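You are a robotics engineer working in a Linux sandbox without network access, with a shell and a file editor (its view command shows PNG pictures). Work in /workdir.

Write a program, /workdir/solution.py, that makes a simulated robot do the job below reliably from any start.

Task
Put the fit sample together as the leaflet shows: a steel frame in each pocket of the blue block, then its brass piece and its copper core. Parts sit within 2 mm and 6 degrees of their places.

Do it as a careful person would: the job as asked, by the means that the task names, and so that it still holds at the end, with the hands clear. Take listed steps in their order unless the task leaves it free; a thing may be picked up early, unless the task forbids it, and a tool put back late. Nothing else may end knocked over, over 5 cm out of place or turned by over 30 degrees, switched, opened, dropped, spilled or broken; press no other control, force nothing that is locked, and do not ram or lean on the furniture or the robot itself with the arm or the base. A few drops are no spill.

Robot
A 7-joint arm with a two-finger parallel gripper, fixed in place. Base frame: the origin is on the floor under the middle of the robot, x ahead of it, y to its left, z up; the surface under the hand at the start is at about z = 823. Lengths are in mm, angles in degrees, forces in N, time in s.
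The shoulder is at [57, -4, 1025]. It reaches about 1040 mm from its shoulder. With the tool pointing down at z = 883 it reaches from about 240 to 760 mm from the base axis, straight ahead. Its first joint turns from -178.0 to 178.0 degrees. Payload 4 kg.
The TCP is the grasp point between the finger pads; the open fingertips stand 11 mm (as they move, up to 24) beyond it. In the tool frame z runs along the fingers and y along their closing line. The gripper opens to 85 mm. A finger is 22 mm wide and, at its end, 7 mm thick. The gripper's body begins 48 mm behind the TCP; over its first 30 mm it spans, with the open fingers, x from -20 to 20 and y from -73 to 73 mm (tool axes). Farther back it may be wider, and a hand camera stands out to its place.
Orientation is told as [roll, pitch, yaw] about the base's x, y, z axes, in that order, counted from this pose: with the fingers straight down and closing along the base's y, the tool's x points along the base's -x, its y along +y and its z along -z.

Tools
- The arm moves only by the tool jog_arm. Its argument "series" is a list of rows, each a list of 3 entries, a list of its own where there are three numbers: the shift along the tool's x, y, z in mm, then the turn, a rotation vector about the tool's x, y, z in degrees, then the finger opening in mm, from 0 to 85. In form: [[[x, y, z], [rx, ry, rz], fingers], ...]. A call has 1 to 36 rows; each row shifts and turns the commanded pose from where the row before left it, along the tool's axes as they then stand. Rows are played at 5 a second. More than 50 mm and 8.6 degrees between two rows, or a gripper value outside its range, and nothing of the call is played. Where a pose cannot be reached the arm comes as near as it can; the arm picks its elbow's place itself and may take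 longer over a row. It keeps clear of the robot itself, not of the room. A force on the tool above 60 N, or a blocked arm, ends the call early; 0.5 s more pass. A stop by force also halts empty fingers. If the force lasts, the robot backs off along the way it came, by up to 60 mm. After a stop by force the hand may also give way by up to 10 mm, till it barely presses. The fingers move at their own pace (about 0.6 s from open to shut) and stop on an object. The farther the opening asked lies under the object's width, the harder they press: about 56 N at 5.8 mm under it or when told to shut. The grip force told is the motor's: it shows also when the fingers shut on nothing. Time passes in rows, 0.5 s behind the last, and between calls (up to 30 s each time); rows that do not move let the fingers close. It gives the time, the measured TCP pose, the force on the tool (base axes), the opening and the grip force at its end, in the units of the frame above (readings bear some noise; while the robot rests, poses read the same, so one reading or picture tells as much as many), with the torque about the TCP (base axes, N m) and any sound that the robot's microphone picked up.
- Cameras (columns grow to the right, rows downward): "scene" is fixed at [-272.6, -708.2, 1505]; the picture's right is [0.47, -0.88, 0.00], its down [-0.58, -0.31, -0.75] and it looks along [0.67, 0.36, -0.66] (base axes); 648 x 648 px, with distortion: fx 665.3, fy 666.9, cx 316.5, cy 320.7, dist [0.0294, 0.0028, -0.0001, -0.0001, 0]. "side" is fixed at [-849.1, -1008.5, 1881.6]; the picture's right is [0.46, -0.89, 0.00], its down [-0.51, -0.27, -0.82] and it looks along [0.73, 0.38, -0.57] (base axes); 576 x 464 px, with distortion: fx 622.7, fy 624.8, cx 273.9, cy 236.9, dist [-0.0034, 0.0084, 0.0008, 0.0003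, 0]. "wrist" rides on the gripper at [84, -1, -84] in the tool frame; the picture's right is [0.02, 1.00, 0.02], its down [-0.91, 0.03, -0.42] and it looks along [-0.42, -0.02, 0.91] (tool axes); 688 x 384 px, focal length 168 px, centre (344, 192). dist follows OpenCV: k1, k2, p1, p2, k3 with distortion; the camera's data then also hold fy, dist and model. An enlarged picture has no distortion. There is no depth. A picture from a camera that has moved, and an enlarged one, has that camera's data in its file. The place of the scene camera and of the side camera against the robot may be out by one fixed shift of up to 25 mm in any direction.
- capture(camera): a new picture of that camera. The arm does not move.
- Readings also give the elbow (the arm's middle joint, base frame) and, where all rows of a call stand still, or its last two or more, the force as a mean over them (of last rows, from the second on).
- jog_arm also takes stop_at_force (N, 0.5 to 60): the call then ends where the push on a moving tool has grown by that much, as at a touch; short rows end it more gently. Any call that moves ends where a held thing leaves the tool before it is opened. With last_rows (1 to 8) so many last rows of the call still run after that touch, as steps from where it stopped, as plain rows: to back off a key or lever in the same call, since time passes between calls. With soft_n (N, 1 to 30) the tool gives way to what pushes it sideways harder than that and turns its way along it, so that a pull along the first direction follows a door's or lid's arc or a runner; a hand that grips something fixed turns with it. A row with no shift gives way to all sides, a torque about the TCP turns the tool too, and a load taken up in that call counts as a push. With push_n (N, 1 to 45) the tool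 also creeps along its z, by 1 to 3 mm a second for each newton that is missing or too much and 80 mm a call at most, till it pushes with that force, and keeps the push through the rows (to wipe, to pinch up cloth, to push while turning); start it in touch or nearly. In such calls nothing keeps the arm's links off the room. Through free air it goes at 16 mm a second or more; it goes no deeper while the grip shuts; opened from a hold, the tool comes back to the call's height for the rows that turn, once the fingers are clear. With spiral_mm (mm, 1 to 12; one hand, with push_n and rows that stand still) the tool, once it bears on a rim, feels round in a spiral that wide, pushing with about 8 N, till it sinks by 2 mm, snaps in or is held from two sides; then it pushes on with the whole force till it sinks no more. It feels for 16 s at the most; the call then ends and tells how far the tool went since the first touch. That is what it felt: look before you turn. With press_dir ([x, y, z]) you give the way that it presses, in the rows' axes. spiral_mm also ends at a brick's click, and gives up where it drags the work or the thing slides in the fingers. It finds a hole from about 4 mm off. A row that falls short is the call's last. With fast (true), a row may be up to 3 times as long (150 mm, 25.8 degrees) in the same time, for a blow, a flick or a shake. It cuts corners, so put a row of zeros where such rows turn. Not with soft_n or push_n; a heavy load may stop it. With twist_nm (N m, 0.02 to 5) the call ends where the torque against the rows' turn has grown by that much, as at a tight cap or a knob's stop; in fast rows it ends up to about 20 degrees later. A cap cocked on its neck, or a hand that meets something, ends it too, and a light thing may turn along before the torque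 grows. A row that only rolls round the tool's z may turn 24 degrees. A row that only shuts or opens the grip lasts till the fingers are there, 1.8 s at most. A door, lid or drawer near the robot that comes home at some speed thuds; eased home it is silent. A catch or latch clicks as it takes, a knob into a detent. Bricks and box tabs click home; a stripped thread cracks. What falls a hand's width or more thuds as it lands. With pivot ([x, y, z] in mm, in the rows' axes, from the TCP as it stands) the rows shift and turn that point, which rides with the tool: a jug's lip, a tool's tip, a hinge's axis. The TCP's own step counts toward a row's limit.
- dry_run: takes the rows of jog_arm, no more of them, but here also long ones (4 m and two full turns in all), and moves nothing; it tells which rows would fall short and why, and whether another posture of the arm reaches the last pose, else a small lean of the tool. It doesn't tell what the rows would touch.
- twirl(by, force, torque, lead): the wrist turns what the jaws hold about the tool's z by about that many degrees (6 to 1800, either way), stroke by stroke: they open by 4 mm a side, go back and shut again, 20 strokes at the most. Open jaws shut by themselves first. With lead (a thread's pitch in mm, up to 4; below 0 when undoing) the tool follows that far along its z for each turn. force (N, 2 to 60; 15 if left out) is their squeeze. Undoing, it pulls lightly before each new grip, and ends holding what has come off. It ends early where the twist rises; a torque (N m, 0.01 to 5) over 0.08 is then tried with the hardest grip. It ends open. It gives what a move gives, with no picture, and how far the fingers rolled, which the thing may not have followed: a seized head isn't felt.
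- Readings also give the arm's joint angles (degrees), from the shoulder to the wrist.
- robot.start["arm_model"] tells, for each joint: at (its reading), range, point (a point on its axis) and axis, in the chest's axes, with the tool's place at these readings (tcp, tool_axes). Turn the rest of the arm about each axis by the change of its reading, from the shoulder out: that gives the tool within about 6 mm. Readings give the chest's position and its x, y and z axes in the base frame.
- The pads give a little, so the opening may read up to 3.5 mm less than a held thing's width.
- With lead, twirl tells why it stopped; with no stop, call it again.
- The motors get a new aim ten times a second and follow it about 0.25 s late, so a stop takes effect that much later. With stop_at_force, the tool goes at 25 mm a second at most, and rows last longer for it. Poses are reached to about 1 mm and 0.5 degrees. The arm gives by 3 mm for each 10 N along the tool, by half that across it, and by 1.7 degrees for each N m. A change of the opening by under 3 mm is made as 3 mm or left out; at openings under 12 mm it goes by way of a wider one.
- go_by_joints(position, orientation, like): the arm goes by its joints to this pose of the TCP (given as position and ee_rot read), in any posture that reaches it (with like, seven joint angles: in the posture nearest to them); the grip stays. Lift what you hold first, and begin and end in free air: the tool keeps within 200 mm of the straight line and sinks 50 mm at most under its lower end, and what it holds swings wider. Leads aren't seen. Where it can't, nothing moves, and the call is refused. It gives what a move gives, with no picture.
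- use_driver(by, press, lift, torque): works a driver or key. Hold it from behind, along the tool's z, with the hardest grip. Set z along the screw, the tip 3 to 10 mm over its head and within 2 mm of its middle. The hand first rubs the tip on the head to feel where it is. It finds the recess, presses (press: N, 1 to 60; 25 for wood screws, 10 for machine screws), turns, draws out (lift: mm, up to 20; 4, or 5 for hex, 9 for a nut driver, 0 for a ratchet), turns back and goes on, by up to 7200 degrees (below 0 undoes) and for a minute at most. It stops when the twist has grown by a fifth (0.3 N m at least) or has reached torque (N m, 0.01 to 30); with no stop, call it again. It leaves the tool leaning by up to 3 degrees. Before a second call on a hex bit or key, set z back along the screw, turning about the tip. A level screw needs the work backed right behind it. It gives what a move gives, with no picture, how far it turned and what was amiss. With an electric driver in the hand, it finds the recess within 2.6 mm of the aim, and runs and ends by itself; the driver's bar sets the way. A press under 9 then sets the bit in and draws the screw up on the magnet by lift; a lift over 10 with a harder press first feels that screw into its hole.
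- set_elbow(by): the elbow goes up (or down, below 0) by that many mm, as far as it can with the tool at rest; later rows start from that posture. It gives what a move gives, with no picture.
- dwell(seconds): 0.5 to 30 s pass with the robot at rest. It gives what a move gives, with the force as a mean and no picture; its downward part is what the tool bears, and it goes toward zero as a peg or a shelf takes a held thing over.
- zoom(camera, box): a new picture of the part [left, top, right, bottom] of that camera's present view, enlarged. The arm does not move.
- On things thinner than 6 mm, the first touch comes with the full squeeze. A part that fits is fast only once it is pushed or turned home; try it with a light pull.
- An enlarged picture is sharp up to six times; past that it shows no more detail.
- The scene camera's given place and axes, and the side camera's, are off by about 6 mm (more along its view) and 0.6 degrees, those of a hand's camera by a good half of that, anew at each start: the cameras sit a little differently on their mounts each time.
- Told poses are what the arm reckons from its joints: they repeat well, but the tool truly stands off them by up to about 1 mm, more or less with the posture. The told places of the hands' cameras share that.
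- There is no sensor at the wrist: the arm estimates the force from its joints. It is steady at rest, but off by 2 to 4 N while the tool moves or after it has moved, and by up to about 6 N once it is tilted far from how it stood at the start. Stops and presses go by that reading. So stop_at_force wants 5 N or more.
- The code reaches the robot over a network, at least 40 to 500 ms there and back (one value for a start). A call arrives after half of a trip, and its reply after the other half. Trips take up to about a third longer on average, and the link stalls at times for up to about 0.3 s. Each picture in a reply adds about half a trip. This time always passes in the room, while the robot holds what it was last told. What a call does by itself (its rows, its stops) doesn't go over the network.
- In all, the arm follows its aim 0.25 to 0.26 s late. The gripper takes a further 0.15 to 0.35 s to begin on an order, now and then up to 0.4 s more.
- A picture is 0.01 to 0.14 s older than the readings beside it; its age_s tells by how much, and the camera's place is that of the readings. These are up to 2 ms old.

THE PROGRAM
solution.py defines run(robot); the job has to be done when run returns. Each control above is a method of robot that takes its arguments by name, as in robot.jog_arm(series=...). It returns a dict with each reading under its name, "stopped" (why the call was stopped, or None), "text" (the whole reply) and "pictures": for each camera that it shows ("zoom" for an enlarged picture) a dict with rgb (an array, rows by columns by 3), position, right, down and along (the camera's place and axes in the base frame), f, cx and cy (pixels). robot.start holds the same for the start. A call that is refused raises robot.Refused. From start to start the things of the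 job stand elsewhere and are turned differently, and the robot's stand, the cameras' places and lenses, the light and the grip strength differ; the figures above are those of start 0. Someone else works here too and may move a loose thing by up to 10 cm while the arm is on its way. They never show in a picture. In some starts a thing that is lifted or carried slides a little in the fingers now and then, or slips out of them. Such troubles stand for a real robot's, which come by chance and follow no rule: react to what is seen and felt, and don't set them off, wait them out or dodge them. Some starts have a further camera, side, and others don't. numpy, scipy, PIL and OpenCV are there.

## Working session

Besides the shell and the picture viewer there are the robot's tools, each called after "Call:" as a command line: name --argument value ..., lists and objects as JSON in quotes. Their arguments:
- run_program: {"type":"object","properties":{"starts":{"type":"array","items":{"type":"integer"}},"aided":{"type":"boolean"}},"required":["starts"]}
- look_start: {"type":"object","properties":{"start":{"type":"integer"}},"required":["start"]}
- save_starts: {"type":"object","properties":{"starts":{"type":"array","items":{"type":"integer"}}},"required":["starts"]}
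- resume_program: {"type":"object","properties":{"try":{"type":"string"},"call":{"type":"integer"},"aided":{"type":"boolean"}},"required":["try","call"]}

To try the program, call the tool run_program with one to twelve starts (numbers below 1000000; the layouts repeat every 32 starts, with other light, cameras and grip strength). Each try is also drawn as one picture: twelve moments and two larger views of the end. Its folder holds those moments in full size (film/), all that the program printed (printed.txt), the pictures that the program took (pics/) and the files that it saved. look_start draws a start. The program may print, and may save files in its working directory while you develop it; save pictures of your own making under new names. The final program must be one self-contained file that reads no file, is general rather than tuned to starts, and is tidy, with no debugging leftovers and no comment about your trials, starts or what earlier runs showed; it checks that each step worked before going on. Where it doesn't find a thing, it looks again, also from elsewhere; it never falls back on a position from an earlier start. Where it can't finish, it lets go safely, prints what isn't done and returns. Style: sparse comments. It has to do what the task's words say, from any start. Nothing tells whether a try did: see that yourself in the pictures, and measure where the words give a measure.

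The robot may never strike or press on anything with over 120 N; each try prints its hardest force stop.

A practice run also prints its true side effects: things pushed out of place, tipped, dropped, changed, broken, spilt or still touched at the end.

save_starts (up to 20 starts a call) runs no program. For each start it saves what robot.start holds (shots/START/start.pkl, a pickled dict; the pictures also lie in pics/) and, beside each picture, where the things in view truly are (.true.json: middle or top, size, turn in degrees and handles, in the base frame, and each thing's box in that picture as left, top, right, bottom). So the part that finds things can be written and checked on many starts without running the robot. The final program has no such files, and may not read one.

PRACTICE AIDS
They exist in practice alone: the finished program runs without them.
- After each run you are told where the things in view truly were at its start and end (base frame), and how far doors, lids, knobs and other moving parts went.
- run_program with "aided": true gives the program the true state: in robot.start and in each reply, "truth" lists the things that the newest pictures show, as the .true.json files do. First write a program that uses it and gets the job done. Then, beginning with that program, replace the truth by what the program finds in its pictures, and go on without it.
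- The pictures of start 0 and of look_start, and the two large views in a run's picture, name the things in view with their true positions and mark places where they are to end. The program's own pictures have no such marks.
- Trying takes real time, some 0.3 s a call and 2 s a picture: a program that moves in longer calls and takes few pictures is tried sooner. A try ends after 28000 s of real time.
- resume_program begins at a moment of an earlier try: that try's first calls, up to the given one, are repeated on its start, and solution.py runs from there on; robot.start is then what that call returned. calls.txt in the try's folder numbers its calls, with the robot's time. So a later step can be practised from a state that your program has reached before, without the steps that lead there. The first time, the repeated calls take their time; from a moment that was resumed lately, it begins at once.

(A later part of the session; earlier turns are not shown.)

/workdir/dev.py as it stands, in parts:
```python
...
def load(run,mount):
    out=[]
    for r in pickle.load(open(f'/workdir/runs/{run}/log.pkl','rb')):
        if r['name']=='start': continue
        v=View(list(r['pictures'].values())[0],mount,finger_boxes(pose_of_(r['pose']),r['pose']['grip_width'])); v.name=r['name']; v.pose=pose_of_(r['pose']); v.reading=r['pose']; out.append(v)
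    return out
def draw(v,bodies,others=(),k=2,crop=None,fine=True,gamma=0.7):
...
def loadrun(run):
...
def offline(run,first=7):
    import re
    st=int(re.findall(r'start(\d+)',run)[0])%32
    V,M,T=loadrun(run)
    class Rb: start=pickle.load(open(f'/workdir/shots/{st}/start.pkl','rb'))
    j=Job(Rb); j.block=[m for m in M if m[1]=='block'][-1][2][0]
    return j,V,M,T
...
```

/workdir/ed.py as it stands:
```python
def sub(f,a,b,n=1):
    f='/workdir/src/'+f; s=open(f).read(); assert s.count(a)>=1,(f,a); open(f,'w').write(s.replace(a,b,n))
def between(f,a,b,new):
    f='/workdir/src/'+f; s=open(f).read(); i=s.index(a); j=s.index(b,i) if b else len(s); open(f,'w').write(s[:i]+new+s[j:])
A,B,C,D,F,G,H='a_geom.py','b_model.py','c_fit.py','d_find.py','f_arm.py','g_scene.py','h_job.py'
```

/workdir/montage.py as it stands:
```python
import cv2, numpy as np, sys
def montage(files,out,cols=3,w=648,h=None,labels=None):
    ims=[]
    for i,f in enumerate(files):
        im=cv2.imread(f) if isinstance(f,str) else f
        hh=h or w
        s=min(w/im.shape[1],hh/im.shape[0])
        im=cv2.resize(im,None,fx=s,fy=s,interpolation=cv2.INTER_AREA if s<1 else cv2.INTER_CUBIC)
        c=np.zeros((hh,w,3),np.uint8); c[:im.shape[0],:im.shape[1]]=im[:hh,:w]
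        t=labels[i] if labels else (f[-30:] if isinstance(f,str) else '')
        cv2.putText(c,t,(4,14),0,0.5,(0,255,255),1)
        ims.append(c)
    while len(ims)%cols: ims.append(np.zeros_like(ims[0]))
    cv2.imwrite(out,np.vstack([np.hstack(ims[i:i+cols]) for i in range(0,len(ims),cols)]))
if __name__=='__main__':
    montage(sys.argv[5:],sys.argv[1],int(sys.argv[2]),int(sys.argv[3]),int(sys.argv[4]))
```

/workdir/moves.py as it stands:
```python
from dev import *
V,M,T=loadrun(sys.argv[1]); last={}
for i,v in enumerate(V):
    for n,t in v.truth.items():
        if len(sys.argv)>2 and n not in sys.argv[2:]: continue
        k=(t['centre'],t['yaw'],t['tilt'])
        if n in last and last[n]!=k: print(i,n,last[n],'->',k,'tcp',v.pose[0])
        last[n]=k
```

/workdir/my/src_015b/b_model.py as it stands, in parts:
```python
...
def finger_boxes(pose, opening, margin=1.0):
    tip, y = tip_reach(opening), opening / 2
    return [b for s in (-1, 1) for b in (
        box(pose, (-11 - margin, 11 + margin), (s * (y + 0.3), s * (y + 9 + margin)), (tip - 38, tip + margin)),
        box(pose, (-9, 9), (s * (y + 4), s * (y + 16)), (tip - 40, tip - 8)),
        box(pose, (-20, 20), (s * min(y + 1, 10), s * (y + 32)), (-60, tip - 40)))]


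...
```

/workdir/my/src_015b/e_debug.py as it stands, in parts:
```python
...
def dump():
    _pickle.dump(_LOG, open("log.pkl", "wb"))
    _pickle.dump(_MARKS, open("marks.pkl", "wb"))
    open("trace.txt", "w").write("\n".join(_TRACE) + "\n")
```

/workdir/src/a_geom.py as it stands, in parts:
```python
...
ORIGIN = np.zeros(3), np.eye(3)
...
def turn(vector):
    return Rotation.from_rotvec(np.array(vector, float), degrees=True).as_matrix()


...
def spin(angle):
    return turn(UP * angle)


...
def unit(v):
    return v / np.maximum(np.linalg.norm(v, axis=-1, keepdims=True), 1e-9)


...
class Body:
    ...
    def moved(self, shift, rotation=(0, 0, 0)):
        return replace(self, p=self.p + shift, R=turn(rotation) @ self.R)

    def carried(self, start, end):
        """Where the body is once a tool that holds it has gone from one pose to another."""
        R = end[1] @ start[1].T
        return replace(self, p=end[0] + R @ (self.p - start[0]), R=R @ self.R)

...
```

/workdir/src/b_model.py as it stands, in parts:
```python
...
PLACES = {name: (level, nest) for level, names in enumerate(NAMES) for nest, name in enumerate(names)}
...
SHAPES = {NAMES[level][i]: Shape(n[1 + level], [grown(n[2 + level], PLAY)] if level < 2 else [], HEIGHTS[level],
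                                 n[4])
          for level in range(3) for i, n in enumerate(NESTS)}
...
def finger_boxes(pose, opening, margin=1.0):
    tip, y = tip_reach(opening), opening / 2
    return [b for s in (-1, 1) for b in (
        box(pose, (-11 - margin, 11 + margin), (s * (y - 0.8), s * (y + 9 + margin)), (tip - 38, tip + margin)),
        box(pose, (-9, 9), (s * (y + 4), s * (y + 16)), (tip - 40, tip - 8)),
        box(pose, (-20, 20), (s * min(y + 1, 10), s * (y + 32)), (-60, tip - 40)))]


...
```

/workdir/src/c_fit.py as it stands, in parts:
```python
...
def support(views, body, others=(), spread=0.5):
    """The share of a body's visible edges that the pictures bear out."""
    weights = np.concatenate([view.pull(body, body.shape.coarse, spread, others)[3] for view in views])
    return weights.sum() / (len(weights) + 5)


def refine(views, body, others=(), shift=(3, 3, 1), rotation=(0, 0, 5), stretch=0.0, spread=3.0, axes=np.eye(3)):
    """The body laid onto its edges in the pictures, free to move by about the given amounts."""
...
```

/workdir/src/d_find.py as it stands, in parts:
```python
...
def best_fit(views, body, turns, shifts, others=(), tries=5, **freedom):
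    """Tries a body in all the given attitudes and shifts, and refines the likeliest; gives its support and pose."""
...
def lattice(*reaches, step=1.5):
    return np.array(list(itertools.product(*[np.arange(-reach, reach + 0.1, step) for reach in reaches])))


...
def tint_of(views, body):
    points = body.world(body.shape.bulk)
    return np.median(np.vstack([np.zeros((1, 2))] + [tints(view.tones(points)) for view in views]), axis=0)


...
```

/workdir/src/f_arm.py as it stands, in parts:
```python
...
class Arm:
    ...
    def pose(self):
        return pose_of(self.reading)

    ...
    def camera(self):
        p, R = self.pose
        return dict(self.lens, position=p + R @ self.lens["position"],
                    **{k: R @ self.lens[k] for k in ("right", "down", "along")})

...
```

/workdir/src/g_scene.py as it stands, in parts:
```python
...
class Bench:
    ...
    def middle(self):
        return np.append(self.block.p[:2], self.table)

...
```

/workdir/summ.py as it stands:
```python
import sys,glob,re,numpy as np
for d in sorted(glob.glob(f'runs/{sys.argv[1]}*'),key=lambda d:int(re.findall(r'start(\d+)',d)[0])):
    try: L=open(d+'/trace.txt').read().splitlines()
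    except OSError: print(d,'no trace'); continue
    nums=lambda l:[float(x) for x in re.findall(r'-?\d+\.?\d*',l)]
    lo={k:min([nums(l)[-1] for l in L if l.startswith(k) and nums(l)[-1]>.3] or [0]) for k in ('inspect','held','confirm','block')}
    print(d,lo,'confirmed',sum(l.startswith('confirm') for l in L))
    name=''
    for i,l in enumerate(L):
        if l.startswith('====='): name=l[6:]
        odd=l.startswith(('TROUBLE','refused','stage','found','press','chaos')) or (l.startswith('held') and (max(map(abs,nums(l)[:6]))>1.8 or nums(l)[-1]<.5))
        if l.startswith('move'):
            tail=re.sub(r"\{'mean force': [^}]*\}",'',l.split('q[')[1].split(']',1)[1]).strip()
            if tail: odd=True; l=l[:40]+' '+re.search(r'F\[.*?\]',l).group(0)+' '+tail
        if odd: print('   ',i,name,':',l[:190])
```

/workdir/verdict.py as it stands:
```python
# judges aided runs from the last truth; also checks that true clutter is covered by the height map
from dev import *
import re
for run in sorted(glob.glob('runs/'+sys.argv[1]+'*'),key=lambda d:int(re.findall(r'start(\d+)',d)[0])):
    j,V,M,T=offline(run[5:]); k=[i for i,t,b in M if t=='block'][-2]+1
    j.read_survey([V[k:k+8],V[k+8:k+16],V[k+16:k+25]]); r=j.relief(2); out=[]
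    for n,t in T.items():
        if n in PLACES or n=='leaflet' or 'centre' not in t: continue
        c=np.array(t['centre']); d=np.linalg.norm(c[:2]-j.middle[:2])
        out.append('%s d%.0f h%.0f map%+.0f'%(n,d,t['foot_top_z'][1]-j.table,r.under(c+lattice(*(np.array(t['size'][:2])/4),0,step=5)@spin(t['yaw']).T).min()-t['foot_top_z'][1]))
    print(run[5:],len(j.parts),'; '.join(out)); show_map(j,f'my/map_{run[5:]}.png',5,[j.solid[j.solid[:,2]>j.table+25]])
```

Call:
run_program --starts '[37,38,39,40,41,42,43,45,46,48,49,51]' --aided true

```text
start 37: the program ran to its end; ended at 415 s after 326 calls; force stops 0; side effects: none; picture: runs/019_start37/film.png
truly, at the start (base frame, mm): square frame middle [256.0, -419.0, 784.0], turned -144.0 degrees; cross piece middle [452.0, -187.0, 790.0], turned 41.0 degrees; square core middle [482.0, -344.0, 796.0], turned 103.0 degrees; hexagon frame middle [362.0, -490.0, 784.0], turned 19.0 degrees; splined piece middle [216.0, -612.0, 790.0], turned 139.0 degrees; hexagon core middle [396.0, -443.0, 796.0], turned 14.0 degrees; oblong frame middle [574.0, -230.0, 784.0], turned -24.0 degrees; waisted piece middle [477.0, -413.0, 790.0], turned -145.0 degrees; oblong core middle [200.0, -387.0, 796.0], turned -139.0 degrees; cutting gel tub middle [552.0, 33.0, 829.0], turned 99.0 degrees; large round billet middle [777.0, -176.0, 843.0], turned -11.0 degrees; leaflet middle [686.0, -545.0, 891.0], turned -142.0 degrees
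truly, at the end (base frame, mm): square frame middle [450.0, -276.0, 794.0], turned -47.0 degrees; cross piece middle [449.0, -276.0, 800.0], turned 43.0 degrees; square core middle [449.0, -276.0, 807.0], turned 133.0 degrees; hexagon frame middle [396.0, -326.0, 794.0], turned 43.0 degrees; splined piece middle [396.0, -326.0, 800.0], turned 163.0 degrees; hexagon core middle [396.0, -326.0, 807.0], turned 43.0 degrees; oblong frame middle [344.0, -375.0, 794.0], turned -137.0 degrees; waisted piece middle [344.0, -375.0, 800.0], turned -137.0 degrees; oblong core middle [344.0, -375.0, 807.0], turned -137.0 degrees; skimmings cup middle [26.0, -378.0, 817.0], turned -34.0 degrees; cutting gel tub middle [552.0, 33.0, 829.0], turned 99.0 degrees; leaflet middle [686.0, -545.0, 891.0], turned -142.0 degrees
Not done, not seen in place: square core, oblong core.

start 38: the program ran to its end; ended at 584 s after 336 calls; force stops 0; side effects: none; picture: runs/019_start38/film.png
truly, at the start (base frame, mm): square frame middle [589.0, -307.0, 602.0], turned 4.0 degrees; cross piece middle [116.0, -528.0, 606.0], turned -141.0 degrees; square core middle [496.0, -391.0, 611.0], turned 122.0 degrees; hexagon frame middle [457.0, -204.0, 602.0], turned -73.0 degrees; splined piece middle [652.0, -233.0, 606.0], turned -120.0 degrees; hexagon core middle [398.0, -560.0, 611.0], turned -61.0 degrees; oblong frame middle [232.0, -289.0, 602.0], turned -107.0 degrees; waisted piece middle [443.0, -116.0, 606.0], turned 66.0 degrees; oblong core middle [316.0, -312.0, 611.0], turned 137.0 degrees; leaflet middle [651.0, -566.0, 707.0], turned -131.0 degrees
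truly, at the end (base frame, mm): square frame middle [439.0, -295.0, 610.0], turned -38.0 degrees; cross piece middle [439.0, -295.0, 614.0], turned -128.0 degrees; square core middle [439.0, -296.0, 619.0], turned 142.0 degrees; hexagon frame middle [395.0, -353.0, 610.0], turned -8.0 degrees; splined piece middle [395.0, -353.0, 614.0], turned -128.0 degrees; hexagon core middle [395.0, -353.0, 619.0], turned -68.0 degrees; oblong frame middle [351.0, -409.0, 610.0], turned -128.0 degrees; waisted piece middle [351.0, -408.0, 614.0], turned 52.0 degrees; oblong core middle [351.0, -408.0, 619.0], turned 51.0 degrees; leaflet middle [651.0, -566.0, 707.0], turned -131.0 degrees
All nine parts are seen in their places.

start 39: the program ran to its end; ended at 451 s after 319 calls; force stops 0; side effects: none; picture: runs/019_start39/film.png
truly, at the start (base frame, mm): square frame middle [402.0, -601.0, 759.0], turned -118.0 degrees; cross piece middle [536.0, -308.0, 765.0], turned 101.0 degrees; square core middle [505.0, -556.0, 771.0], turned 175.0 degrees; hexagon frame middle [342.0, -683.0, 759.0], turned 35.0 degrees; splined piece middle [479.0, -415.0, 765.0], turned -27.0 degrees; hexagon core middle [168.0, -514.0, 771.0], turned -9.0 degrees; oblong frame middle [377.0, -248.0, 759.0], turned -109.0 degrees; waisted piece middle [544.0, -221.0, 765.0], turned -59.0 degrees; oblong core middle [543.0, -161.0, 771.0], turned 30.0 degrees
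truly, at the end (base frame, mm): square frame middle [436.0, -339.0, 769.0], turned -124.0 degrees; cross piece middle [436.0, -339.0, 775.0], turned 56.0 degrees; square core middle [436.0, -339.0, 781.0], turned -124.0 degrees; hexagon frame middle [398.0, -396.0, 769.0], turned 56.0 degrees; splined piece middle [398.0, -395.0, 775.0], turned -4.0 degrees; hexagon core middle [398.0, -395.0, 781.0], turned -4.0 degrees; oblong frame middle [360.0, -451.0, 769.0], turned -124.0 degrees; waisted piece middle [361.0, -451.0, 775.0], turned -124.0 degrees; oblong core middle [361.0, -451.0, 781.0], turned 56.0 degrees; leaflet middle [641.0, -638.0, 874.0], turned -130.0 degrees
All nine parts are seen in their places.

start 40: the program ran to its end; ended at 433 s after 308 calls; force stops 0; side effects: none; picture: runs/019_start40/film.png
truly, at the start (base frame, mm): square frame middle [587.0, -409.0, 708.0], turned 65.0 degrees; cross piece middle [321.0, -290.0, 713.0], turned -20.0 degrees; square core middle [489.0, -485.0, 719.0], turned -180.0 degrees; hexagon frame middle [495.0, -152.0, 708.0], turned 76.0 degrees; splined piece middle [381.0, -589.0, 713.0], turned -150.0 degrees; hexagon core middle [398.0, -359.0, 719.0], turned -59.0 degrees; oblong frame middle [541.0, -618.0, 708.0], turned -118.0 degrees; waisted piece middle [570.0, -527.0, 713.0], turned 77.0 degrees; oblong core middle [621.0, -333.0, 719.0], turned -115.0 degrees
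truly, at the end (base frame, mm): square frame middle [530.0, -335.0, 717.0], turned 49.0 degrees; cross piece middle [531.0, -335.0, 723.0], turned -41.0 degrees; square core middle [531.0, -335.0, 728.0], turned -131.0 degrees; hexagon frame middle [482.0, -389.0, 717.0], turned 49.0 degrees; splined piece middle [482.0, -389.0, 723.0], turned 168.0 degrees; hexagon core middle [483.0, -389.0, 728.0], turned -72.0 degrees; oblong frame middle [436.0, -442.0, 717.0], turned -132.0 degrees; waisted piece middle [436.0, -442.0, 723.0], turned 48.0 degrees; oblong core middle [436.0, -442.0, 728.0], turned -132.0 degrees; filter carton middle [396.0, -771.0, 766.0], turned -132.0 degrees
All nine parts are seen in their places.

start 41: the program ran to its end; ended at 595 s after 383 calls; force stops 0; side effects: none; picture: runs/019_start41/film.png
truly, at the start (base frame, mm): square frame middle [411.0, -691.0, 689.0], turned 168.0 degrees; cross piece middle [488.0, -507.0, 695.0], turned 145.0 degrees; square core middle [665.0, -413.0, 700.0], turned 1.0 degrees; hexagon frame middle [606.0, -213.0, 689.0], turned -104.0 degrees; splined piece middle [410.0, -308.0, 695.0], turned -115.0 degrees; hexagon core middle [395.0, -455.0, 700.0], turned -54.0 degrees; oblong frame middle [497.0, -230.0, 689.0], turned -65.0 degrees; waisted piece middle [333.0, -428.0, 695.0], turned -131.0 degrees; oblong core middle [421.0, -591.0, 700.0], turned 8.0 degrees; filter carton middle [750.0, -132.0, 749.0], turned -58.0 degrees
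truly, at the end (base frame, mm): square frame middle [543.0, -310.0, 698.0], turned -120.0 degrees; cross piece middle [543.0, -311.0, 704.0], turned -120.0 degrees; square core middle [543.0, -311.0, 709.0], turned 60.0 degrees; hexagon frame middle [508.0, -369.0, 698.0], turned -60.0 degrees; splined piece middle [508.0, -369.0, 704.0], turned -120.0 degrees; hexagon core middle [508.0, -369.0, 709.0], turned -59.0 degrees; oblong frame middle [475.0, -427.0, 698.0], turned -120.0 degrees; waisted piece middle [475.0, -427.0, 704.0], turned -120.0 degrees; oblong core middle [475.0, -427.0, 709.0], turned 60.0 degrees; leaflet middle [775.0, -503.0, 810.0], turned -123.0 degrees; filter carton middle [750.0, -132.0, 749.0], turned -58.0 degrees
All nine parts are seen in their places.

start 42: the program ran to its end; ended at 628 s after 413 calls; force stops 0; side effects: none; picture: runs/019_start42/film.png
truly, at the start (base frame, mm): square frame middle [284.0, -658.0, 755.0], turned 95.0 degrees; cross piece middle [170.0, -542.0, 761.0], turned 108.0 degrees; square core middle [296.0, -598.0, 767.0], turned 62.0 degrees; hexagon frame middle [404.0, -243.0, 755.0], turned 19.0 degrees; splined piece middle [37.0, -731.0, 761.0], turned -68.0 degrees; hexagon core middle [426.0, -610.0, 767.0], turned 74.0 degrees; oblong frame middle [429.0, -350.0, 755.0], turned -105.0 degrees; waisted piece middle [118.0, -677.0, 761.0], turned 109.0 degrees; oblong core middle [487.0, -584.0, 767.0], turned -167.0 degrees; cutting gel tub middle [201.0, -348.0, 795.0], turned -80.0 degrees
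truly, at the end (base frame, mm): square frame middle [407.0, -452.0, 765.0], turned 123.0 degrees; cross piece middle [407.0, -451.0, 771.0], turned 123.0 degrees; square core middle [407.0, -451.0, 777.0], turned 32.0 degrees; hexagon frame middle [344.0, -492.0, 765.0], turned -27.0 degrees; splined piece middle [344.0, -492.0, 771.0], turned 153.0 degrees; hexagon core middle [344.0, -492.0, 777.0], turned 93.0 degrees; oblong frame middle [283.0, -531.0, 765.0], turned -147.0 degrees; waisted piece middle [283.0, -531.0, 771.0], turned -147.0 degrees; oblong core middle [283.0, -531.0, 777.0], turned -147.0 degrees; cutting gel tub middle [201.0, -348.0, 795.0], turned -80.0 degrees; large round billet middle [254.0, -842.0, 808.0], turned -105.0 degrees
All nine parts are seen in their places.

start 43: the program ran to its end; ended at 561 s after 379 calls; force stops 0; side effects: none; picture: runs/019_start43/film.png
truly, at the start (base frame, mm): square frame middle [401.0, -316.0, 736.0], turned -123.0 degrees; cross piece middle [606.0, -233.0, 742.0], turned 11.0 degrees; square core middle [477.0, -160.0, 747.0], turned 165.0 degrees; hexagon frame middle [691.0, -141.0, 736.0], turned -76.0 degrees; splined piece middle [439.0, -260.0, 742.0], turned 135.0 degrees; hexagon core middle [232.0, -472.0, 747.0], turned -104.0 degrees; oblong frame middle [462.0, -95.0, 736.0], turned -81.0 degrees; waisted piece middle [368.0, -398.0, 742.0], turned 46.0 degrees; oblong core middle [558.0, -489.0, 747.0], turned 113.0 degrees; cutting gel tub middle [299.0, -607.0, 776.0], turned 20.0 degrees
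truly, at the end (base frame, mm): square frame middle [556.0, -291.0, 746.0], turned -131.0 degrees; cross piece middle [556.0, -291.0, 751.0], turned -41.0 degrees; square core middle [556.0, -292.0, 757.0], turned -131.0 degrees; hexagon frame middle [512.0, -342.0, 746.0], turned -131.0 degrees; splined piece middle [512.0, -342.0, 751.0], turned 109.0 degrees; hexagon core middle [512.0, -342.0, 757.0], turned -72.0 degrees; oblong frame middle [469.0, -392.0, 746.0], turned -131.0 degrees; waisted piece middle [469.0, -392.0, 751.0], turned 49.0 degrees; oblong core middle [469.0, -393.0, 757.0], turned 49.0 degrees; cutting gel tub middle [299.0, -607.0, 776.0], turned 20.0 degrees; leaflet middle [849.0, -433.0, 849.0], turned -114.0 degrees
All nine parts are seen in their places.

start 45: the program ran to its end; ended at 668 s after 415 calls; force stops 0; side effects: none; picture: runs/019_start45/film.png
truly, at the start (base frame, mm): square frame middle [453.0, -379.0, 687.0], turned 39.0 degrees; cross piece middle [468.0, -636.0, 692.0], turned -91.0 degrees; square core middle [522.0, -520.0, 698.0], turned 171.0 degrees; hexagon frame middle [620.0, -486.0, 687.0], turned -116.0 degrees; splined piece middle [327.0, -665.0, 692.0], turned 53.0 degrees; hexagon core middle [315.0, -441.0, 698.0], turned 52.0 degrees; oblong frame middle [685.0, -386.0, 687.0], turned 85.0 degrees; waisted piece middle [486.0, -206.0, 692.0], turned -26.0 degrees; oblong core middle [305.0, -597.0, 698.0], turned 49.0 degrees; way oil bottle middle [351.0, -275.0, 774.0], turned -127.0 degrees; filter carton middle [875.0, -270.0, 752.0], turned -66.0 degrees
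truly, at the end (base frame, mm): square frame middle [494.0, -464.0, 696.0], turned 50.0 degrees; cross piece middle [494.0, -463.0, 701.0], turned -40.0 degrees; square core middle [494.0, -463.0, 707.0], turned 140.0 degrees; hexagon frame middle [445.0, -522.0, 696.0], turned -130.0 degrees; splined piece middle [445.0, -522.0, 701.0], turned 110.0 degrees; hexagon core middle [445.0, -522.0, 707.0], turned -130.0 degrees; oblong frame middle [397.0, -579.0, 696.0], turned 50.0 degrees; waisted piece middle [398.0, -580.0, 701.0], turned -130.0 degrees; oblong core middle [398.0, -580.0, 707.0], turned 50.0 degrees; way oil bottle middle [351.0, -275.0, 774.0], turned -127.0 degrees; leaflet middle [760.0, -732.0, 794.0], turned -126.0 degrees
All nine parts are seen in their places.

start 46: the program ran to its end; ended at 467 s after 307 calls; force stops 0; side effects: none; picture: runs/019_start46/film.png
truly, at the start (base frame, mm): square frame middle [508.0, -412.0, 819.0], turned 47.0 degrees; cross piece middle [587.0, -485.0, 825.0], turned -139.0 degrees; square core middle [384.0, -460.0, 832.0], turned -101.0 degrees; hexagon frame middle [366.0, -79.0, 819.0], turned -163.0 degrees; splined piece middle [327.0, -423.0, 825.0], turned 69.0 degrees; hexagon core middle [375.0, 0.0, 832.0], turned -23.0 degrees; oblong frame middle [541.0, -37.0, 819.0], turned -144.0 degrees; waisted piece middle [652.0, -119.0, 825.0], turned 169.0 degrees; oblong core middle [441.0, 52.0, 832.0], turned 74.0 degrees
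truly, at the end (base frame, mm): square frame middle [506.0, -134.0, 829.0], turned 78.0 degrees; cross piece middle [506.0, -134.0, 836.0], turned -102.0 degrees; square core middle [506.0, -134.0, 842.0], turned -101.0 degrees; hexagon frame middle [490.0, -209.0, 829.0], turned -162.0 degrees; splined piece middle [490.0, -209.0, 836.0], turned 138.0 degrees; hexagon core middle [490.0, -209.0, 842.0], turned -42.0 degrees; oblong frame middle [475.0, -282.0, 829.0], turned -102.0 degrees; waisted piece middle [476.0, -282.0, 836.0], turned 78.0 degrees; oblong core middle [476.0, -282.0, 842.0], turned 78.0 degrees; leaflet middle [857.0, -311.0, 965.0], turned -101.0 degrees
Not done, not seen in place: hexagon core.

start 48: the program ran to its end; ended at 416 s after 314 calls; force stops 0; side effects: none; picture: runs/019_start48/film.png
truly, at the start (base frame, mm): square frame middle [580.0, -176.0, 767.0], turned 65.0 degrees; cross piece middle [761.0, -255.0, 773.0], turned 142.0 degrees; square core middle [446.0, -597.0, 779.0], turned 175.0 degrees; hexagon frame middle [338.0, -654.0, 767.0], turned -71.0 degrees; splined piece middle [637.0, -524.0, 773.0], turned -60.0 degrees; hexagon core middle [350.0, -343.0, 779.0], turned -105.0 degrees; oblong frame middle [387.0, -562.0, 767.0], turned 73.0 degrees; waisted piece middle [481.0, -227.0, 773.0], turned 160.0 degrees; oblong core middle [599.0, -269.0, 779.0], turned -174.0 degrees; way oil bottle middle [207.0, -421.0, 853.0], turned -94.0 degrees
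truly, at the end (base frame, mm): square frame middle [558.0, -371.0, 777.0], turned 45.0 degrees; cross piece middle [558.0, -372.0, 783.0], turned 135.0 degrees; square core middle [558.0, -372.0, 789.0], turned -135.0 degrees; hexagon frame middle [505.0, -425.0, 777.0], turned -75.0 degrees; splined piece middle [505.0, -425.0, 783.0], turned -75.0 degrees; hexagon core middle [505.0, -425.0, 789.0], turned -74.0 degrees; oblong frame middle [453.0, -478.0, 777.0], turned 46.0 degrees; waisted piece middle [453.0, -478.0, 783.0], turned -134.0 degrees; oblong core middle [453.0, -478.0, 789.0], turned -134.0 degrees; way oil bottle middle [207.0, -421.0, 853.0], turned -94.0 degrees; leaflet middle [816.0, -626.0, 892.0], turned -146.0 degrees
All nine parts are seen in their places.

start 49: the program ran to its end; ended at 483 s after 335 calls; force stops 0; side effects: none; picture: runs/019_start49/film.png
truly, at the start (base frame, mm): square frame middle [167.0, -393.0, 766.0], turned -46.0 degrees; cross piece middle [51.0, -629.0, 772.0], turned 83.0 degrees; square core middle [354.0, -580.0, 779.0], turned 128.0 degrees; hexagon frame middle [239.0, -365.0, 766.0], turned -151.0 degrees; splined piece middle [302.0, -628.0, 772.0], turned -47.0 degrees; hexagon core middle [462.0, -462.0, 779.0], turned 146.0 degrees; oblong frame middle [223.0, -692.0, 766.0], turned -163.0 degrees; waisted piece middle [105.0, -545.0, 772.0], turned -97.0 degrees; oblong core middle [583.0, -247.0, 779.0], turned 146.0 degrees; wire basket middle [479.0, -68.0, 840.0], turned 70.0 degrees
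truly, at the end (base frame, mm): square frame middle [347.0, -424.0, 776.0], turned -48.0 degrees; cross piece middle [347.0, -423.0, 783.0], turned 132.0 degrees; square core middle [347.0, -423.0, 789.0], turned 132.0 degrees; hexagon frame middle [293.0, -473.0, 776.0], turned -138.0 degrees; splined piece middle [293.0, -473.0, 783.0], turned -18.0 degrees; hexagon core middle [293.0, -473.0, 789.0], turned 103.0 degrees; oblong frame middle [240.0, -522.0, 776.0], turned -138.0 degrees; waisted piece middle [240.0, -522.0, 783.0], turned -138.0 degrees; oblong core middle [240.0, -522.0, 789.0], turned 42.0 degrees; leaflet middle [617.0, -661.0, 887.0], turned -141.0 degrees; wire basket middle [479.0, -68.0, 840.0], turned 70.0 degrees
All nine parts are seen in their places.

start 51: the program ran to its end; ended at 478 s after 305 calls; force stops 0; side effects: none; picture: runs/019_start51/film.png
truly, at the start (base frame, mm): square frame middle [681.0, -221.0, 747.0], turned -80.0 degrees; cross piece middle [565.0, -512.0, 753.0], turned 30.0 degrees; square core middle [275.0, -253.0, 759.0], turned -178.0 degrees; hexagon frame middle [604.0, 67.0, 747.0], turned 69.0 degrees; splined piece middle [596.0, -35.0, 753.0], turned -162.0 degrees; hexagon core middle [379.0, -239.0, 759.0], turned -148.0 degrees; oblong frame middle [650.0, -314.0, 747.0], turned -74.0 degrees; waisted piece middle [403.0, -446.0, 753.0], turned -162.0 degrees; oblong core middle [309.0, -563.0, 759.0], turned -76.0 degrees; way oil bottle middle [443.0, -101.0, 834.0], turned -137.0 degrees
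truly, at the end (base frame, mm): square frame middle [536.0, -206.0, 757.0], turned -120.0 degrees; cross piece middle [536.0, -206.0, 763.0], turned 60.0 degrees; square core middle [536.0, -206.0, 769.0], turned -120.0 degrees; hexagon frame middle [497.0, -273.0, 757.0], turned 60.0 degrees; splined piece middle [496.0, -273.0, 763.0], turned 120.0 degrees; hexagon core middle [497.0, -273.0, 769.0], turned 179.0 degrees; oblong frame middle [459.0, -339.0, 757.0], turned -120.0 degrees; waisted piece middle [459.0, -338.0, 763.0], turned -120.0 degrees; oblong core middle [459.0, -338.0, 769.0], turned -120.0 degrees; way oil bottle middle [443.0, -101.0, 834.0], turned -137.0 degrees; large round billet middle [163.0, -435.0, 807.0], turned -74.0 degrees; cutting gel tub middle [800.0, -25.0, 793.0], turned 55.0 degrees
All nine parts are seen in their places.
```

```bash
cd /workdir && python summ.py 019 | cut -c1-150
```

```text
runs/019_start37 {'inspect': 0.71, 'held': 0.56, 'confirm': 0.65, 'block': 0.66} confirmed 18
    120 square frame : held [0.12 0.24 5.96] [ 0.07  0.91 -0.07] 0.65
runs/019_start38 {'inspect': 0.8, 'held': 0.73, 'confirm': 0.73, 'block': 0.72} confirmed 18
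    200 oblong frame : TROUBLE Trouble('the oblong frame is not where it should be')
    227 oblong frame : found oblong frame 0.70 (array([ 191.89, -333.61,  600.25]), 0.3622508273178407, -0.8146007681896208, True)
runs/019_start39 {'inspect': 0.74, 'held': 0.64, 'confirm': 0.73, 'block': 0.73} confirmed 18
runs/019_start40 {'inspect': 0.78, 'held': 0.72, 'confirm': 0.71, 'block': 0.71} confirmed 18
runs/019_start41 {'inspect': 0.34, 'held': 0.67, 'confirm': 0.67, 'block': 0.73} confirmed 18
    448 square core : held [-1.5   0.09  3.26] [-0.13  3.2  -0.09] 0.67
    452 square core : held [ -4.43   0.91 -14.49] [  0.22 -35.93   0.26] 0.75
    479 square core : TROUBLE Trouble('the square core is not where it should be')
    504 square core : found square core 0.82 (array([ 422.65, -291.52,  685.4 ]), 89.91507147067523, 0.08326711156894362, True)
    527 square core : refused it found no way there; nothing moved
    528 square core : refused it found no way there; nothing moved
    531 square core : refused it found no way there; nothing moved
runs/019_start42 {'inspect': 0.71, 'held': 0.58, 'confirm': 0.66, 'block': 0.75} confirmed 18
    172 hexagon frame : held [-0.63 -0.02  4.6 ] [ 0.04 -0.15 -0.04] 0.71
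    174 hexagon frame : move [ 347.09 -496.62  830.5 ] [ 0.61 -0 F[1.4, -1.9, -0.4] the held thing left the tool; the commanded pose is now the measur
    176 hexagon frame : TROUBLE Trouble('the hexagon frame is not where it should be')
    203 hexagon frame : found hexagon frame 0.70 (array([ 339.54, -475.38,  779.01]), 0.2504716203619844, 23.399584787725416, True)
    300 oblong frame : held [ 1.84 -0.7  -0.7 ] [-0.06  0.56 -0.01] 0.76
    397 splined piece : move [ 346.44 -495.44  859.7 ] [-234.94  F[3.1, -1.0, -1.1] the held thing left the tool; the commanded pose is now the measur
    399 splined piece : TROUBLE Trouble('the splined piece is not where it should be')
    426 splined piece : found splined piece 0.80 (array([  44.36, -705.46,  761.11]), 89.85152827538349, -0.517825454585477, True)
    427 splined piece : stage True 120 33.33 39.20 55.20 [  0.05 -25.    -0.01] [-101.05   61.34    0.     62.23  -30.02   48.13  -99.38]
    433 splined piece : stage True 120 34.78 39.20 55.20 [  0.02 -25.    -0.  ] [-101.05   61.31    0.     62.3   -30.04   48.08  -99.45]
    452 splined piece : refused it found no way there; nothing moved
runs/019_start43 {'inspect': 0.78, 'held': 0.59, 'confirm': 0.69, 'block': 0.74} confirmed 18
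    101 square frame : TROUBLE Trouble('the square frame is not where it should be')
    126 square frame : found square frame 0.61 (array([ 322.66, -261.61,  735.5 ]), 0.7967230573216836, -1.0445490492088538, True)
    252 oblong frame : held [-0.21 -0.02  4.46] [ 0.    0.31 -0.16] 0.80
    509 hexagon core : move [ 510.5  -342.    839.17] [-70.4  - F[0.9, 1.0, -0.4] the held thing left the tool; the commanded pose is now the measured
    511 hexagon core : TROUBLE Trouble('the hexagon core is not where it should be')
    538 hexagon core : found hexagon core 0.74 (array([ 408.8 , -421.54,  747.74]), 0.40103446620104255, -0.15829165998763983, True)
runs/019_start45 {'inspect': 0.73, 'held': 0.65, 'confirm': 0.67, 'block': 0.71} confirmed 18
    224 oblong frame : move [ 398.76 -583.07  782.5 ] [213.64 1 F[-2.7, -5.5, -1.4] the held thing left the tool; the commanded pose is now the measur
    226 oblong frame : TROUBLE Trouble('the oblong frame is not where it should be')
    253 oblong frame : found oblong frame 0.64 (array([ 651.39, -438.55,  685.77]), 1.209085877319341, -1.3709195333490243, True)
    282 oblong frame : held [-0.3  -0.09  3.74] [-0.19 -0.83 -0.4 ] 0.75
    536 hexagon core : move [ 445.12 -522.21  785.89] [-32.62   F[0.9, 1.1, 1.5] the held thing left the tool; the commanded pose is now the measured 
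    538 hexagon core : TROUBLE Trouble('the hexagon core is not where it should be')
    565 hexagon core : found hexagon core 0.79 (array([ 358.51, -463.81,  681.85]), 89.7936917874927, -1.3082051259979153, True)
    566 hexagon core : stage True 153 50.26 19.80 35.80 [-0. 50. -0.] [-62.43  64.72   0.   129.44   9.8  -63.92   3.12]
    575 hexagon core : stage True 157 51.13 19.80 35.80 [-0. 50.  0.] [-62.4   64.7    0.   129.39   9.7  -63.86   3.07]
runs/019_start46 {'inspect': 0.74, 'held': 0.67, 'confirm': 0.72, 'block': 0.73} confirmed 18
runs/019_start48 {'inspect': 0.73, 'held': 0.59, 'confirm': 0.59, 'block': 0.68} confirmed 18
runs/019_start49 {'inspect': 0.7, 'held': 0.63, 'confirm': 0.68, 'block': 0.74} confirmed 18
    100 square frame : TROUBLE Trouble('the square frame is not where it should be')
    125 square frame : found square frame 0.69 (array([ 145.08, -316.87,  765.95]), 0.3803295390209568, -0.6368294309771727, True)
runs/019_start51 {'inspect': 0.75, 'held': 0.71, 'confirm': 0.53, 'block': 0.74} confirmed 18
```

```bash
cd /workdir && for d in runs/019*; do echo -n "${d:9} "; grep ^confirm $d/trace.txt | tr -d '[]' | awk '{printf "%.1f ",$4; if(NR==9) printf "| "}'; echo; done;  sed -n '436,480p' runs/019_start41/trace.txt | grep -v "^jog\|^dwell" | sed 's/ T\[[^]]*\]//; s/{.mean force.*//' | cut -c1-130 | tr -s ' '; python moves.py 019_start41 "square core" | sed 's/(.*->//'
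```

```text
start37 0.7 0.4 -0.4 -0.2 0.6 -0.3 0.9 0.8 0.7 | -0.1 0.3 3.7 -0.2 0.1 0.8 -1.6 0.3 2.7 
start38 -0.1 -0.4 -0.1 -0.1 0.2 0.1 -0.1 0.0 0.2 | 0.5 0.5 1.5 0.6 0.3 0.1 0.0 -1.0 -0.2 
start39 0.7 0.6 0.5 0.3 0.5 0.5 0.8 0.4 -0.5 | 1.9 -0.2 -1.2 0.2 -0.8 -0.6 1.1 1.4 0.5 
start40 0.8 0.4 0.2 -0.1 0.6 -0.1 -0.2 0.1 -0.3 | 0.3 0.9 1.0 -0.2 -0.7 0.4 0.7 1.0 0.8 
start41 0.0 -0.1 -0.1 -0.1 -0.1 0.6 0.1 0.8 -0.2 | 0.5 0.2 -0.1 -0.1 -0.6 -0.6 -0.0 -0.0 0.1 
start42 0.0 -0.1 -0.2 -0.2 -0.1 0.2 0.3 0.6 0.6 | 0.3 -0.6 -0.8 0.7 0.3 0.0 -0.5 -0.4 -0.4 
start43 -0.1 0.5 0.4 0.8 0.2 0.2 0.4 0.4 0.6 | -0.2 0.1 0.1 0.2 -0.1 -0.8 0.8 0.1 0.3 
start45 -0.4 0.1 -0.5 -0.3 -0.2 0.3 0.9 0.6 -0.8 | -0.4 -0.1 0.4 0.0 -0.8 -0.6 0.5 0.6 0.3 
start46 0.1 -0.1 0.3 0.6 0.3 -0.0 0.8 0.7 -0.2 | 0.0 0.4 1.9 0.8 0.8 3.5 -0.1 0.9 1.2 
start48 -0.1 -0.4 -0.1 0.6 0.9 -0.3 0.5 0.0 0.4 | -0.2 -0.2 -0.4 0.3 0.1 -0.2 0.1 -0.5 -0.3 
start49 0.1 0.3 0.5 0.2 0.6 0.1 1.0 1.0 -0.1 | 0.2 0.5 -1.7 0.6 -0.4 -0.9 0.4 -0.2 0.5 
start51 0.6 0.1 0.2 0.7 0.2 -0.0 -0.1 0.9 0.4 | -0.3 -0.2 0.3 0.4 -0.1 0.5 1.6 0.4 -0.5 
move [ 659.98 -408.26 765.7 ] [-0.18 -0.54 0.2 ] 0.53 t356.4 F[1.2, 0.4, -1.3] w31.3 g0.0 q[-31, 58, 2, 72, 7, 26, -18] 
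move [ 659.98 -408.26 765.7 ] [0.12 0.06 0. ] 0.25 t357.4 F[1.8, 1.1, -0.8] w31.3 g0.0 q[-31, 58, 3, 72, 7, 26, -18] 
move [ 659.98 -408.26 727.36] [-0.08 0.16 0.54] 0.23 t359.7 F[-0.1, 0.4, -1.5] w31.3 g0.0 q[-31, 61, 3, 72, 7, 22, -18] 
picture 75
inspect [-0.08 -0.09 0.12] [ 0. 0. -0.18] [0.91 0.91 0.91] 0.00 0.82
move [ 659.98 -408.26 727.36] [0.02 0.16 0.54] 0.23 t361.5 F[0.0, 0.4, -1.5] w15.6 g62.4 q[-31, 61, 3, 72, 7, 22, -18] 
width 15.37 15.60
move [ 659.98 -408.26 744.56] [0.42 0.86 0.44] 0.23 t362.8 F[0.9, 0.2, -2.3] w15.6 g63.0 q[-31, 60, 3, 72, 7, 24, -18] 
picture 76
held [-1.5 0.09 3.26] [-0.13 3.2 -0.09] 0.67
move [ 664.54 -410.21 785. ] [ 0.06 -0.09 -0.4 ] 0.10 t364.8 F[2.2, 0.2, -1.8] w15.6 g63.0 q[-32, 57, 0, 70, 11, 29, -20] 
move [ 541.46 -304.73 791.87] [-0.16 0.43 -0.37] 0.23 t368.8 F[1.5, -0.7, -2.9] w15.3 g62.6 q[-24, 44, 0, 97, 36, 30, -81] 
picture 77
held [ -4.43 0.91 -14.49] [ 0.22 -35.93 0.26] 0.75
move [ 541.46 -304.73 791.87] [-0.26 0.13 -0.57] 0.23 t370.6 F[1.6, -0.6, -2.9] w15.3 g62.6 q[-24, 44, 0, 97, 36, 30, -81] 
move [ 545.42 -307.27 795.75] [-0.02 -0.03 -0.75] 0.10 t371.7 F[0.2, -0.1, -3.0] w15.3 g62.4 q[-24, 45, -1, 96, 35, 30, -80] 
move [ 422.66 -278.47 795.75] [ 0.04 0.37 -0.55] 0.27 t380.9 F[1.0, -0.9, -2.6] w15.3 g62.8 q[-2, 54, 3, 132, -71, -57, -6] 
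move [ 418.7 -275.43 735.75] [ 0.5 0.23 -0.15] 0.26 t382.3 F[1.3, 0.3, -2.3] w15.3 g63.0 q[-2, 64, 3, 129, -67, -60, -15] 
picture 78
held [-0.39 0.16 0.21] [ 0.09 -0.49 -0.15] 0.82
move [ 418.82 -275.26 736.12] [-0.02 -0.04 -0.72] 0.32 t383.6 F[0.9, 0.7, -2.8] w15.3 g62.9 q[-1, 65, 3, 129, -67, -60, -16] 
move [ 418.82 -275.26 717.98] [ 0.48 -0.84 1.52] 0.50 t386.3 F[1.7, -0.3, 1.2] w15.3 g62.7 q[-1, 68, 3, 128, -67, -61, -18] 
move [ 419.3 -276. 719.5] [-0.3 0.2 -1.6] 0.50 t388.9 F[2.4, 0.1, 0.8] w24.5 g0.0 q[-1, 68, 3, 128, -66, -61, -18] 
move [ 419. -275.8 761.74] [ 0. -0.2 -0.24] 0.00 t392.1 F[1.0, -0.2, -2.0] w24.5 g0.1 q[-2, 60, 3, 131, -68, -59, -13] 
===== square core
grasp 68 17.36 3.35 15.37 31.37 [0. 0. 0.] [-38.29 46.9 0. 104.37 0. 28.73 -40.16]
move [ 419. -275.8 761.74] [ 0.1 -0.5 -0.24] 0.00 t393.8 F[1.0, -0.1, -2.1] w31.3 g0.2 q[-2, 60, 3, 131, -68, -59, -13] 
move [ 423.06 -279.35 801.5 ] [ 0.04 -0.35 -0.2 ] 0.05 t395.2 F[1.3, -0.5, -0.1] w31.3 g0.0 q[-6, 53, -2, 132, -72, -61, -4] 
move [ 423.65 -287.09 801.5 ] [-0.05 -0.21 -0.2 ] 0.11 t401.1 F[0.6, 0.1, -1.9] w31.3 g0.0 q[-37, 39, 2, 102, -2, 40, -39] 
move [ 419.72 -284. 763.12] [-0.32 -0.2 -0.72] 0.11 t402.2 F[-0.8, 0.9, -1.4] w31.3 g0.1 q[-38, 43, 0, 104, 0, 34, -40] 
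picture 79
inspect [0.7 3.08 0.29] [ 0. -0. -1.17] [0.91 0.91 0.91] 0.29 0.34
TROUBLE Trouble('the square core is not where it should be')
76 square core  ([666.0, -412.0, 717.0], 1.0, 0) tcp [ 660.4 -407.4  745. ]
77 square core  ([543.0, -310.0, 763.0], -30.0, 3) tcp [ 541.3 -304.3  791.5]
78 square core  ([423.0, -296.0, 716.0], -28.0, 33) tcp [ 419.2 -275.2  735.6]
79 square core  ([423.0, -292.0, 685.0], 12.0, 90) tcp [ 419.4 -284.2  762.4]
92 square core  ([423.0, -292.0, 702.0], 12.0, 90) tcp [ 417.9 -269.3  718.4]
93 square core  ([543.0, -309.0, 759.0], 60.0, 0) tcp [ 559.5 -304.6  781.8]
94 square core  ([542.0, -310.0, 747.0], 60.0, 1) tcp [ 557.8 -305.5  770. ]
95 square core  ([543.0, -311.0, 709.0], 60.0, 0) tcp [ 557.8 -306.6  781.6]
```

```bash
cd /workdir && python verdict.py 019
```

```text
019_start37 9 cutting gel tub d391 h118 map+8; large round billet d409 h145 map-145; skimmings cup d374 h93 map+7; wire carton d595 h45 map+9
019_start38 9 wire carton d594 h42 map-42
019_start39 9 wire carton d577 h93 map-93
019_start40 9 filter carton d392 h140 map+3; wire carton d575 h38 map-38
019_start41 9 filter carton d338 h143 map+10; way oil bottle d499 h183 map-29; wire carton d549 h42 map+9
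019_start42 9 cutting gel tub d203 h107 map+6; large round billet d362 h131 map+6; wire carton d661 h47 map-47
019_start43 9 cutting gel tub d340 h106 map+13; wire carton d564 h45 map+8
019_start45 9 way oil bottle d264 h199 map+4; filter carton d499 h156 map+6; wire carton d678 h41 map-41
019_start46 9 wire carton d659 h54 map-54
019_start48 9 way oil bottle d298 h197 map-2; large round billet d478 h144 map-144; wire carton d640 h93 map-93
019_start49 9 wire basket d446 h173 map-173; large round billet d571 h132 map-132; mixing beaker d441 h123 map-123; wire carton d620 h42 map-42
019_start51 9 way oil bottle d180 h200 map+4; cutting gel tub d392 h120 map+5; large round billet d371 h147 map-147; wire carton d644 h94 map-94
```

```bash
cd /workdir && cat > t11.py <<'E'
from dev import *
V,M,T=loadrun('019_start41')
get=lambda i,t:[m for m in M if m[0]==i and m[1]==t][0][2][0]
ims=[]
for i in (76,77):
    v=V[i]; b=get(75,'inspect').carried(V[75].pose,v.pose); s=get(i,'held')
    print(b.p,support([v],b),s.p,support([v],s))
    ims+=[draw(v,[],k=1)[:,150:-150],draw(v,[b],k=1)[:,150:-150],draw(v,[s],k=1)[:,150:-150]]
montage(ims,'my/m.png',3,388,384)
ims=[]
for s in (37,49,51):
    j,V,M,T=offline(f'019_start{s}'); im=cv2.imread(f'my/map_019_start{s}.png')
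    for n,t in list(T.items())+[('base',dict(centre=[0,0,0],size=[200,200]))]:
        if n not in PLACES and n!='leaflet':
            c=(np.array(t['centre'][:2])-j.middle[:2])/1.5; cv2.circle(im,(int(400+c[0]),int(400-c[1])),int(max(t['size'][:2])/3),(255,255,255),1)
    ims.append(im)
montage(ims,'my/m2.png',3,500,500)
E
python t11.py
```

```text
[ 664.86 -411.93  717.26] 0.5610844727141435 [ 664.82 -411.89  713.67] 0.748863415902209
[ 542.41 -308.86  763.43] 0.6346541433541845 [ 538.96 -299.73  771.7 ] 0.8315027594536438
```

View /workdir/my/m.png

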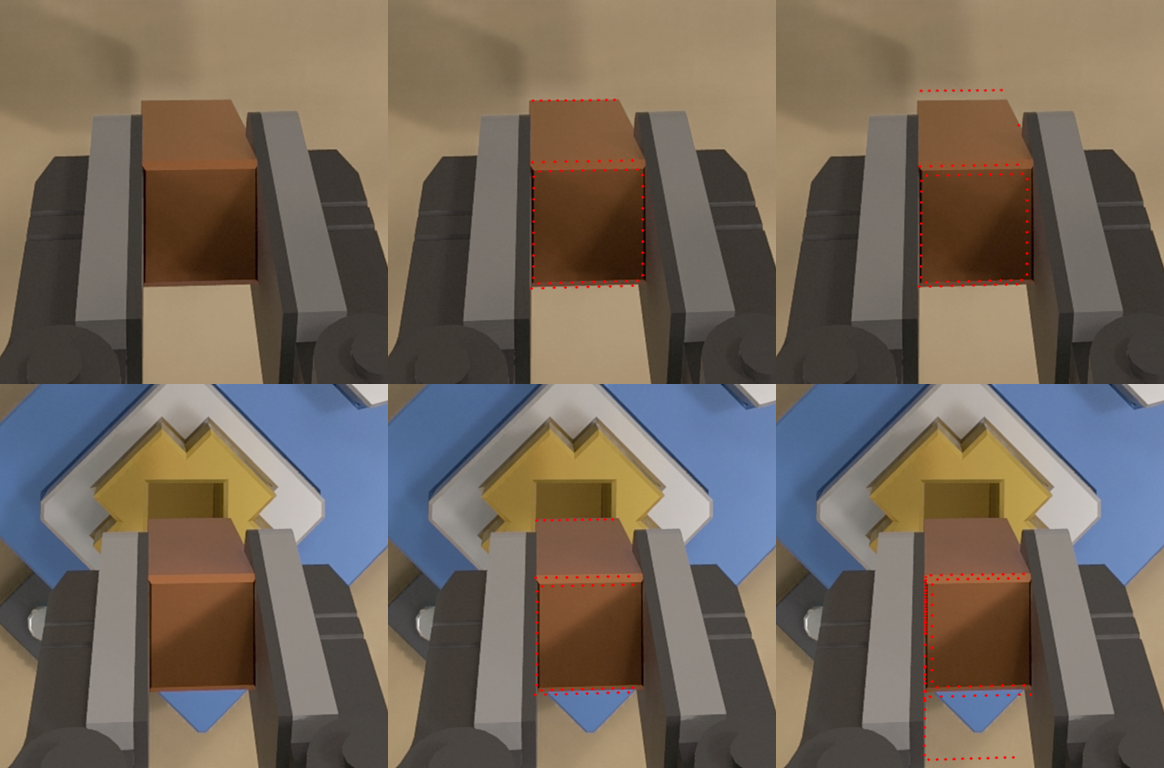

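View /workdir/my/m2.png

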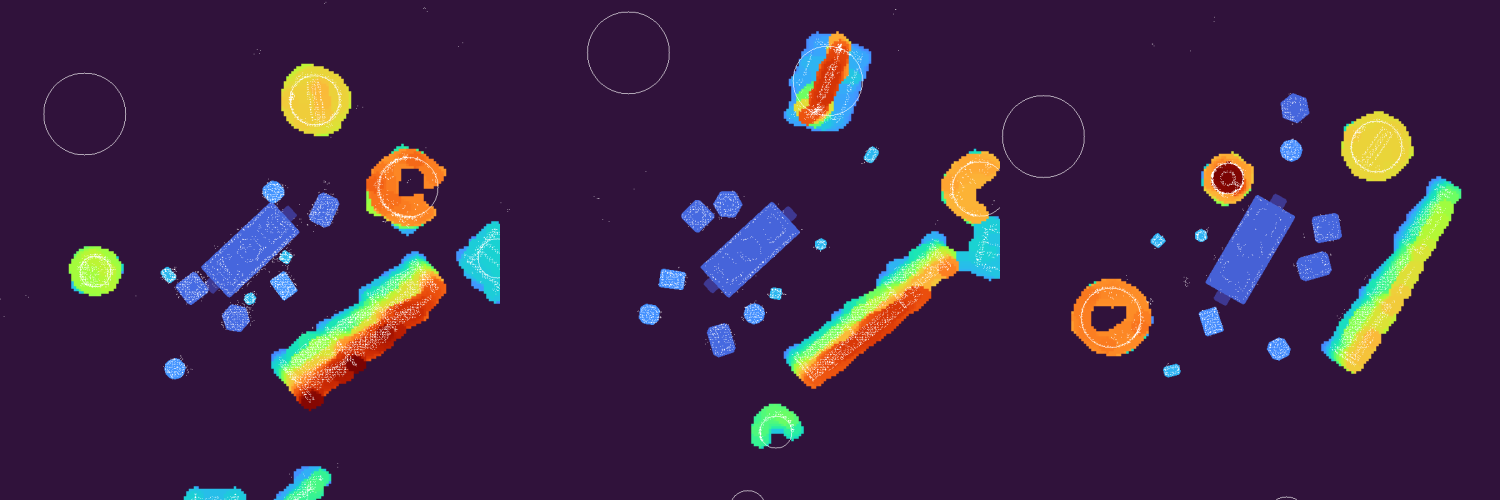

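```bash
cd /workdir && python - <<'E'
from ed import *
sub(B,'s * (y - 0.8)','s * (y + 0.3)')
E
cat > t12.py <<'E'
from dev import *
names={id(s):n for n,s in SHAPES.items()}
rng=np.random.default_rng(1); out=[]
for run in sys.argv[2:]:
    j,V,M,T=offline(run); last=None; wood=tint_of(V[7:32], replace(j.block, scale=np.array([3, 4, 0.1])))
    L=pickle.load(open(f'/workdir/runs/{run}/log.pkl','rb'))
    for i,tag,bs in M:
        if tag=='inspect': last=(i,bs[0])
        if tag!='held' or last is None or i-last[0]>2: continue
        v=V[i]; n=names[id(bs[0].shape)]; axes=v.pose[1]
        ref=last[1].carried(V[last[0]].pose,ORIGIN); ref=ref.moved((0,-ref.p[1],0)).carried(ORIGIN,v.pose)
        if n not in v.truth or np.linalg.norm(ref.p-v.truth[n]['centre'])>3 or abs(ref.lean-min(v.truth[n]['tilt'],180-v.truth[n]['tilt']))>2: continue
        if ref.lean<45 and rng.random()>({'square core':1,'hexagon core':.4,'oblong core':.5}.get(n,.04)): continue
        for slid in (0,1):
            body=ref.moved(axes@np.array([rng.uniform(-5,5),0,rng.uniform(-13,0)])*slid,axes[:,1]*rng.uniform(-15,15)*slid*(rng.random()<.3))
            fr=dict(shift=(2, 1, 2), rotation=(1, 4, 1), axes=axes)
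            fits=[refine([v],body,spread=sp,**fr) for sp in (.8,2.5)]
            sight = unit(body.p - v.camera()[0])
            turns = [turn(axes[:, 1] * swing) @ body.R @ spin(roll) for swing in range(-40, 41, 5) for roll in ((0, 30) if body.shape.symmetry == 6 else (0,))]
            shifts = np.outer(lattice(24, step=1), np.cross(sight, axes[:, 1]))
            fits+=[best_fit([v], body.moved(sight * depth), turns, shifts, tries=2, **fr)[1] for depth in range(-12, 25, 4)]
            out.append((run,i,n,slid,(L[i]['pictures']['zoom'],v.mount,v.pose,v.reading['grip_width'],wood),[(f.p,f.R,f.scale) for f in [ref,body]+fits]))
pickle.dump(out,open(sys.argv[1],'wb'))
E
time (OMP_NUM_THREADS=1 python t12.py my/h1.pkl 018_start15 018_start2 015_start1 019_start{37,38,39,40,41,42} & OMP_NUM_THREADS=1 python t12.py my/h2.pkl 018_start4 016_start18 016_start22 019_start{43,45,46,48,49,51}; wait)
```

```text
real	1m20.404s
user	2m12.905s
sys	0m3.098s
```

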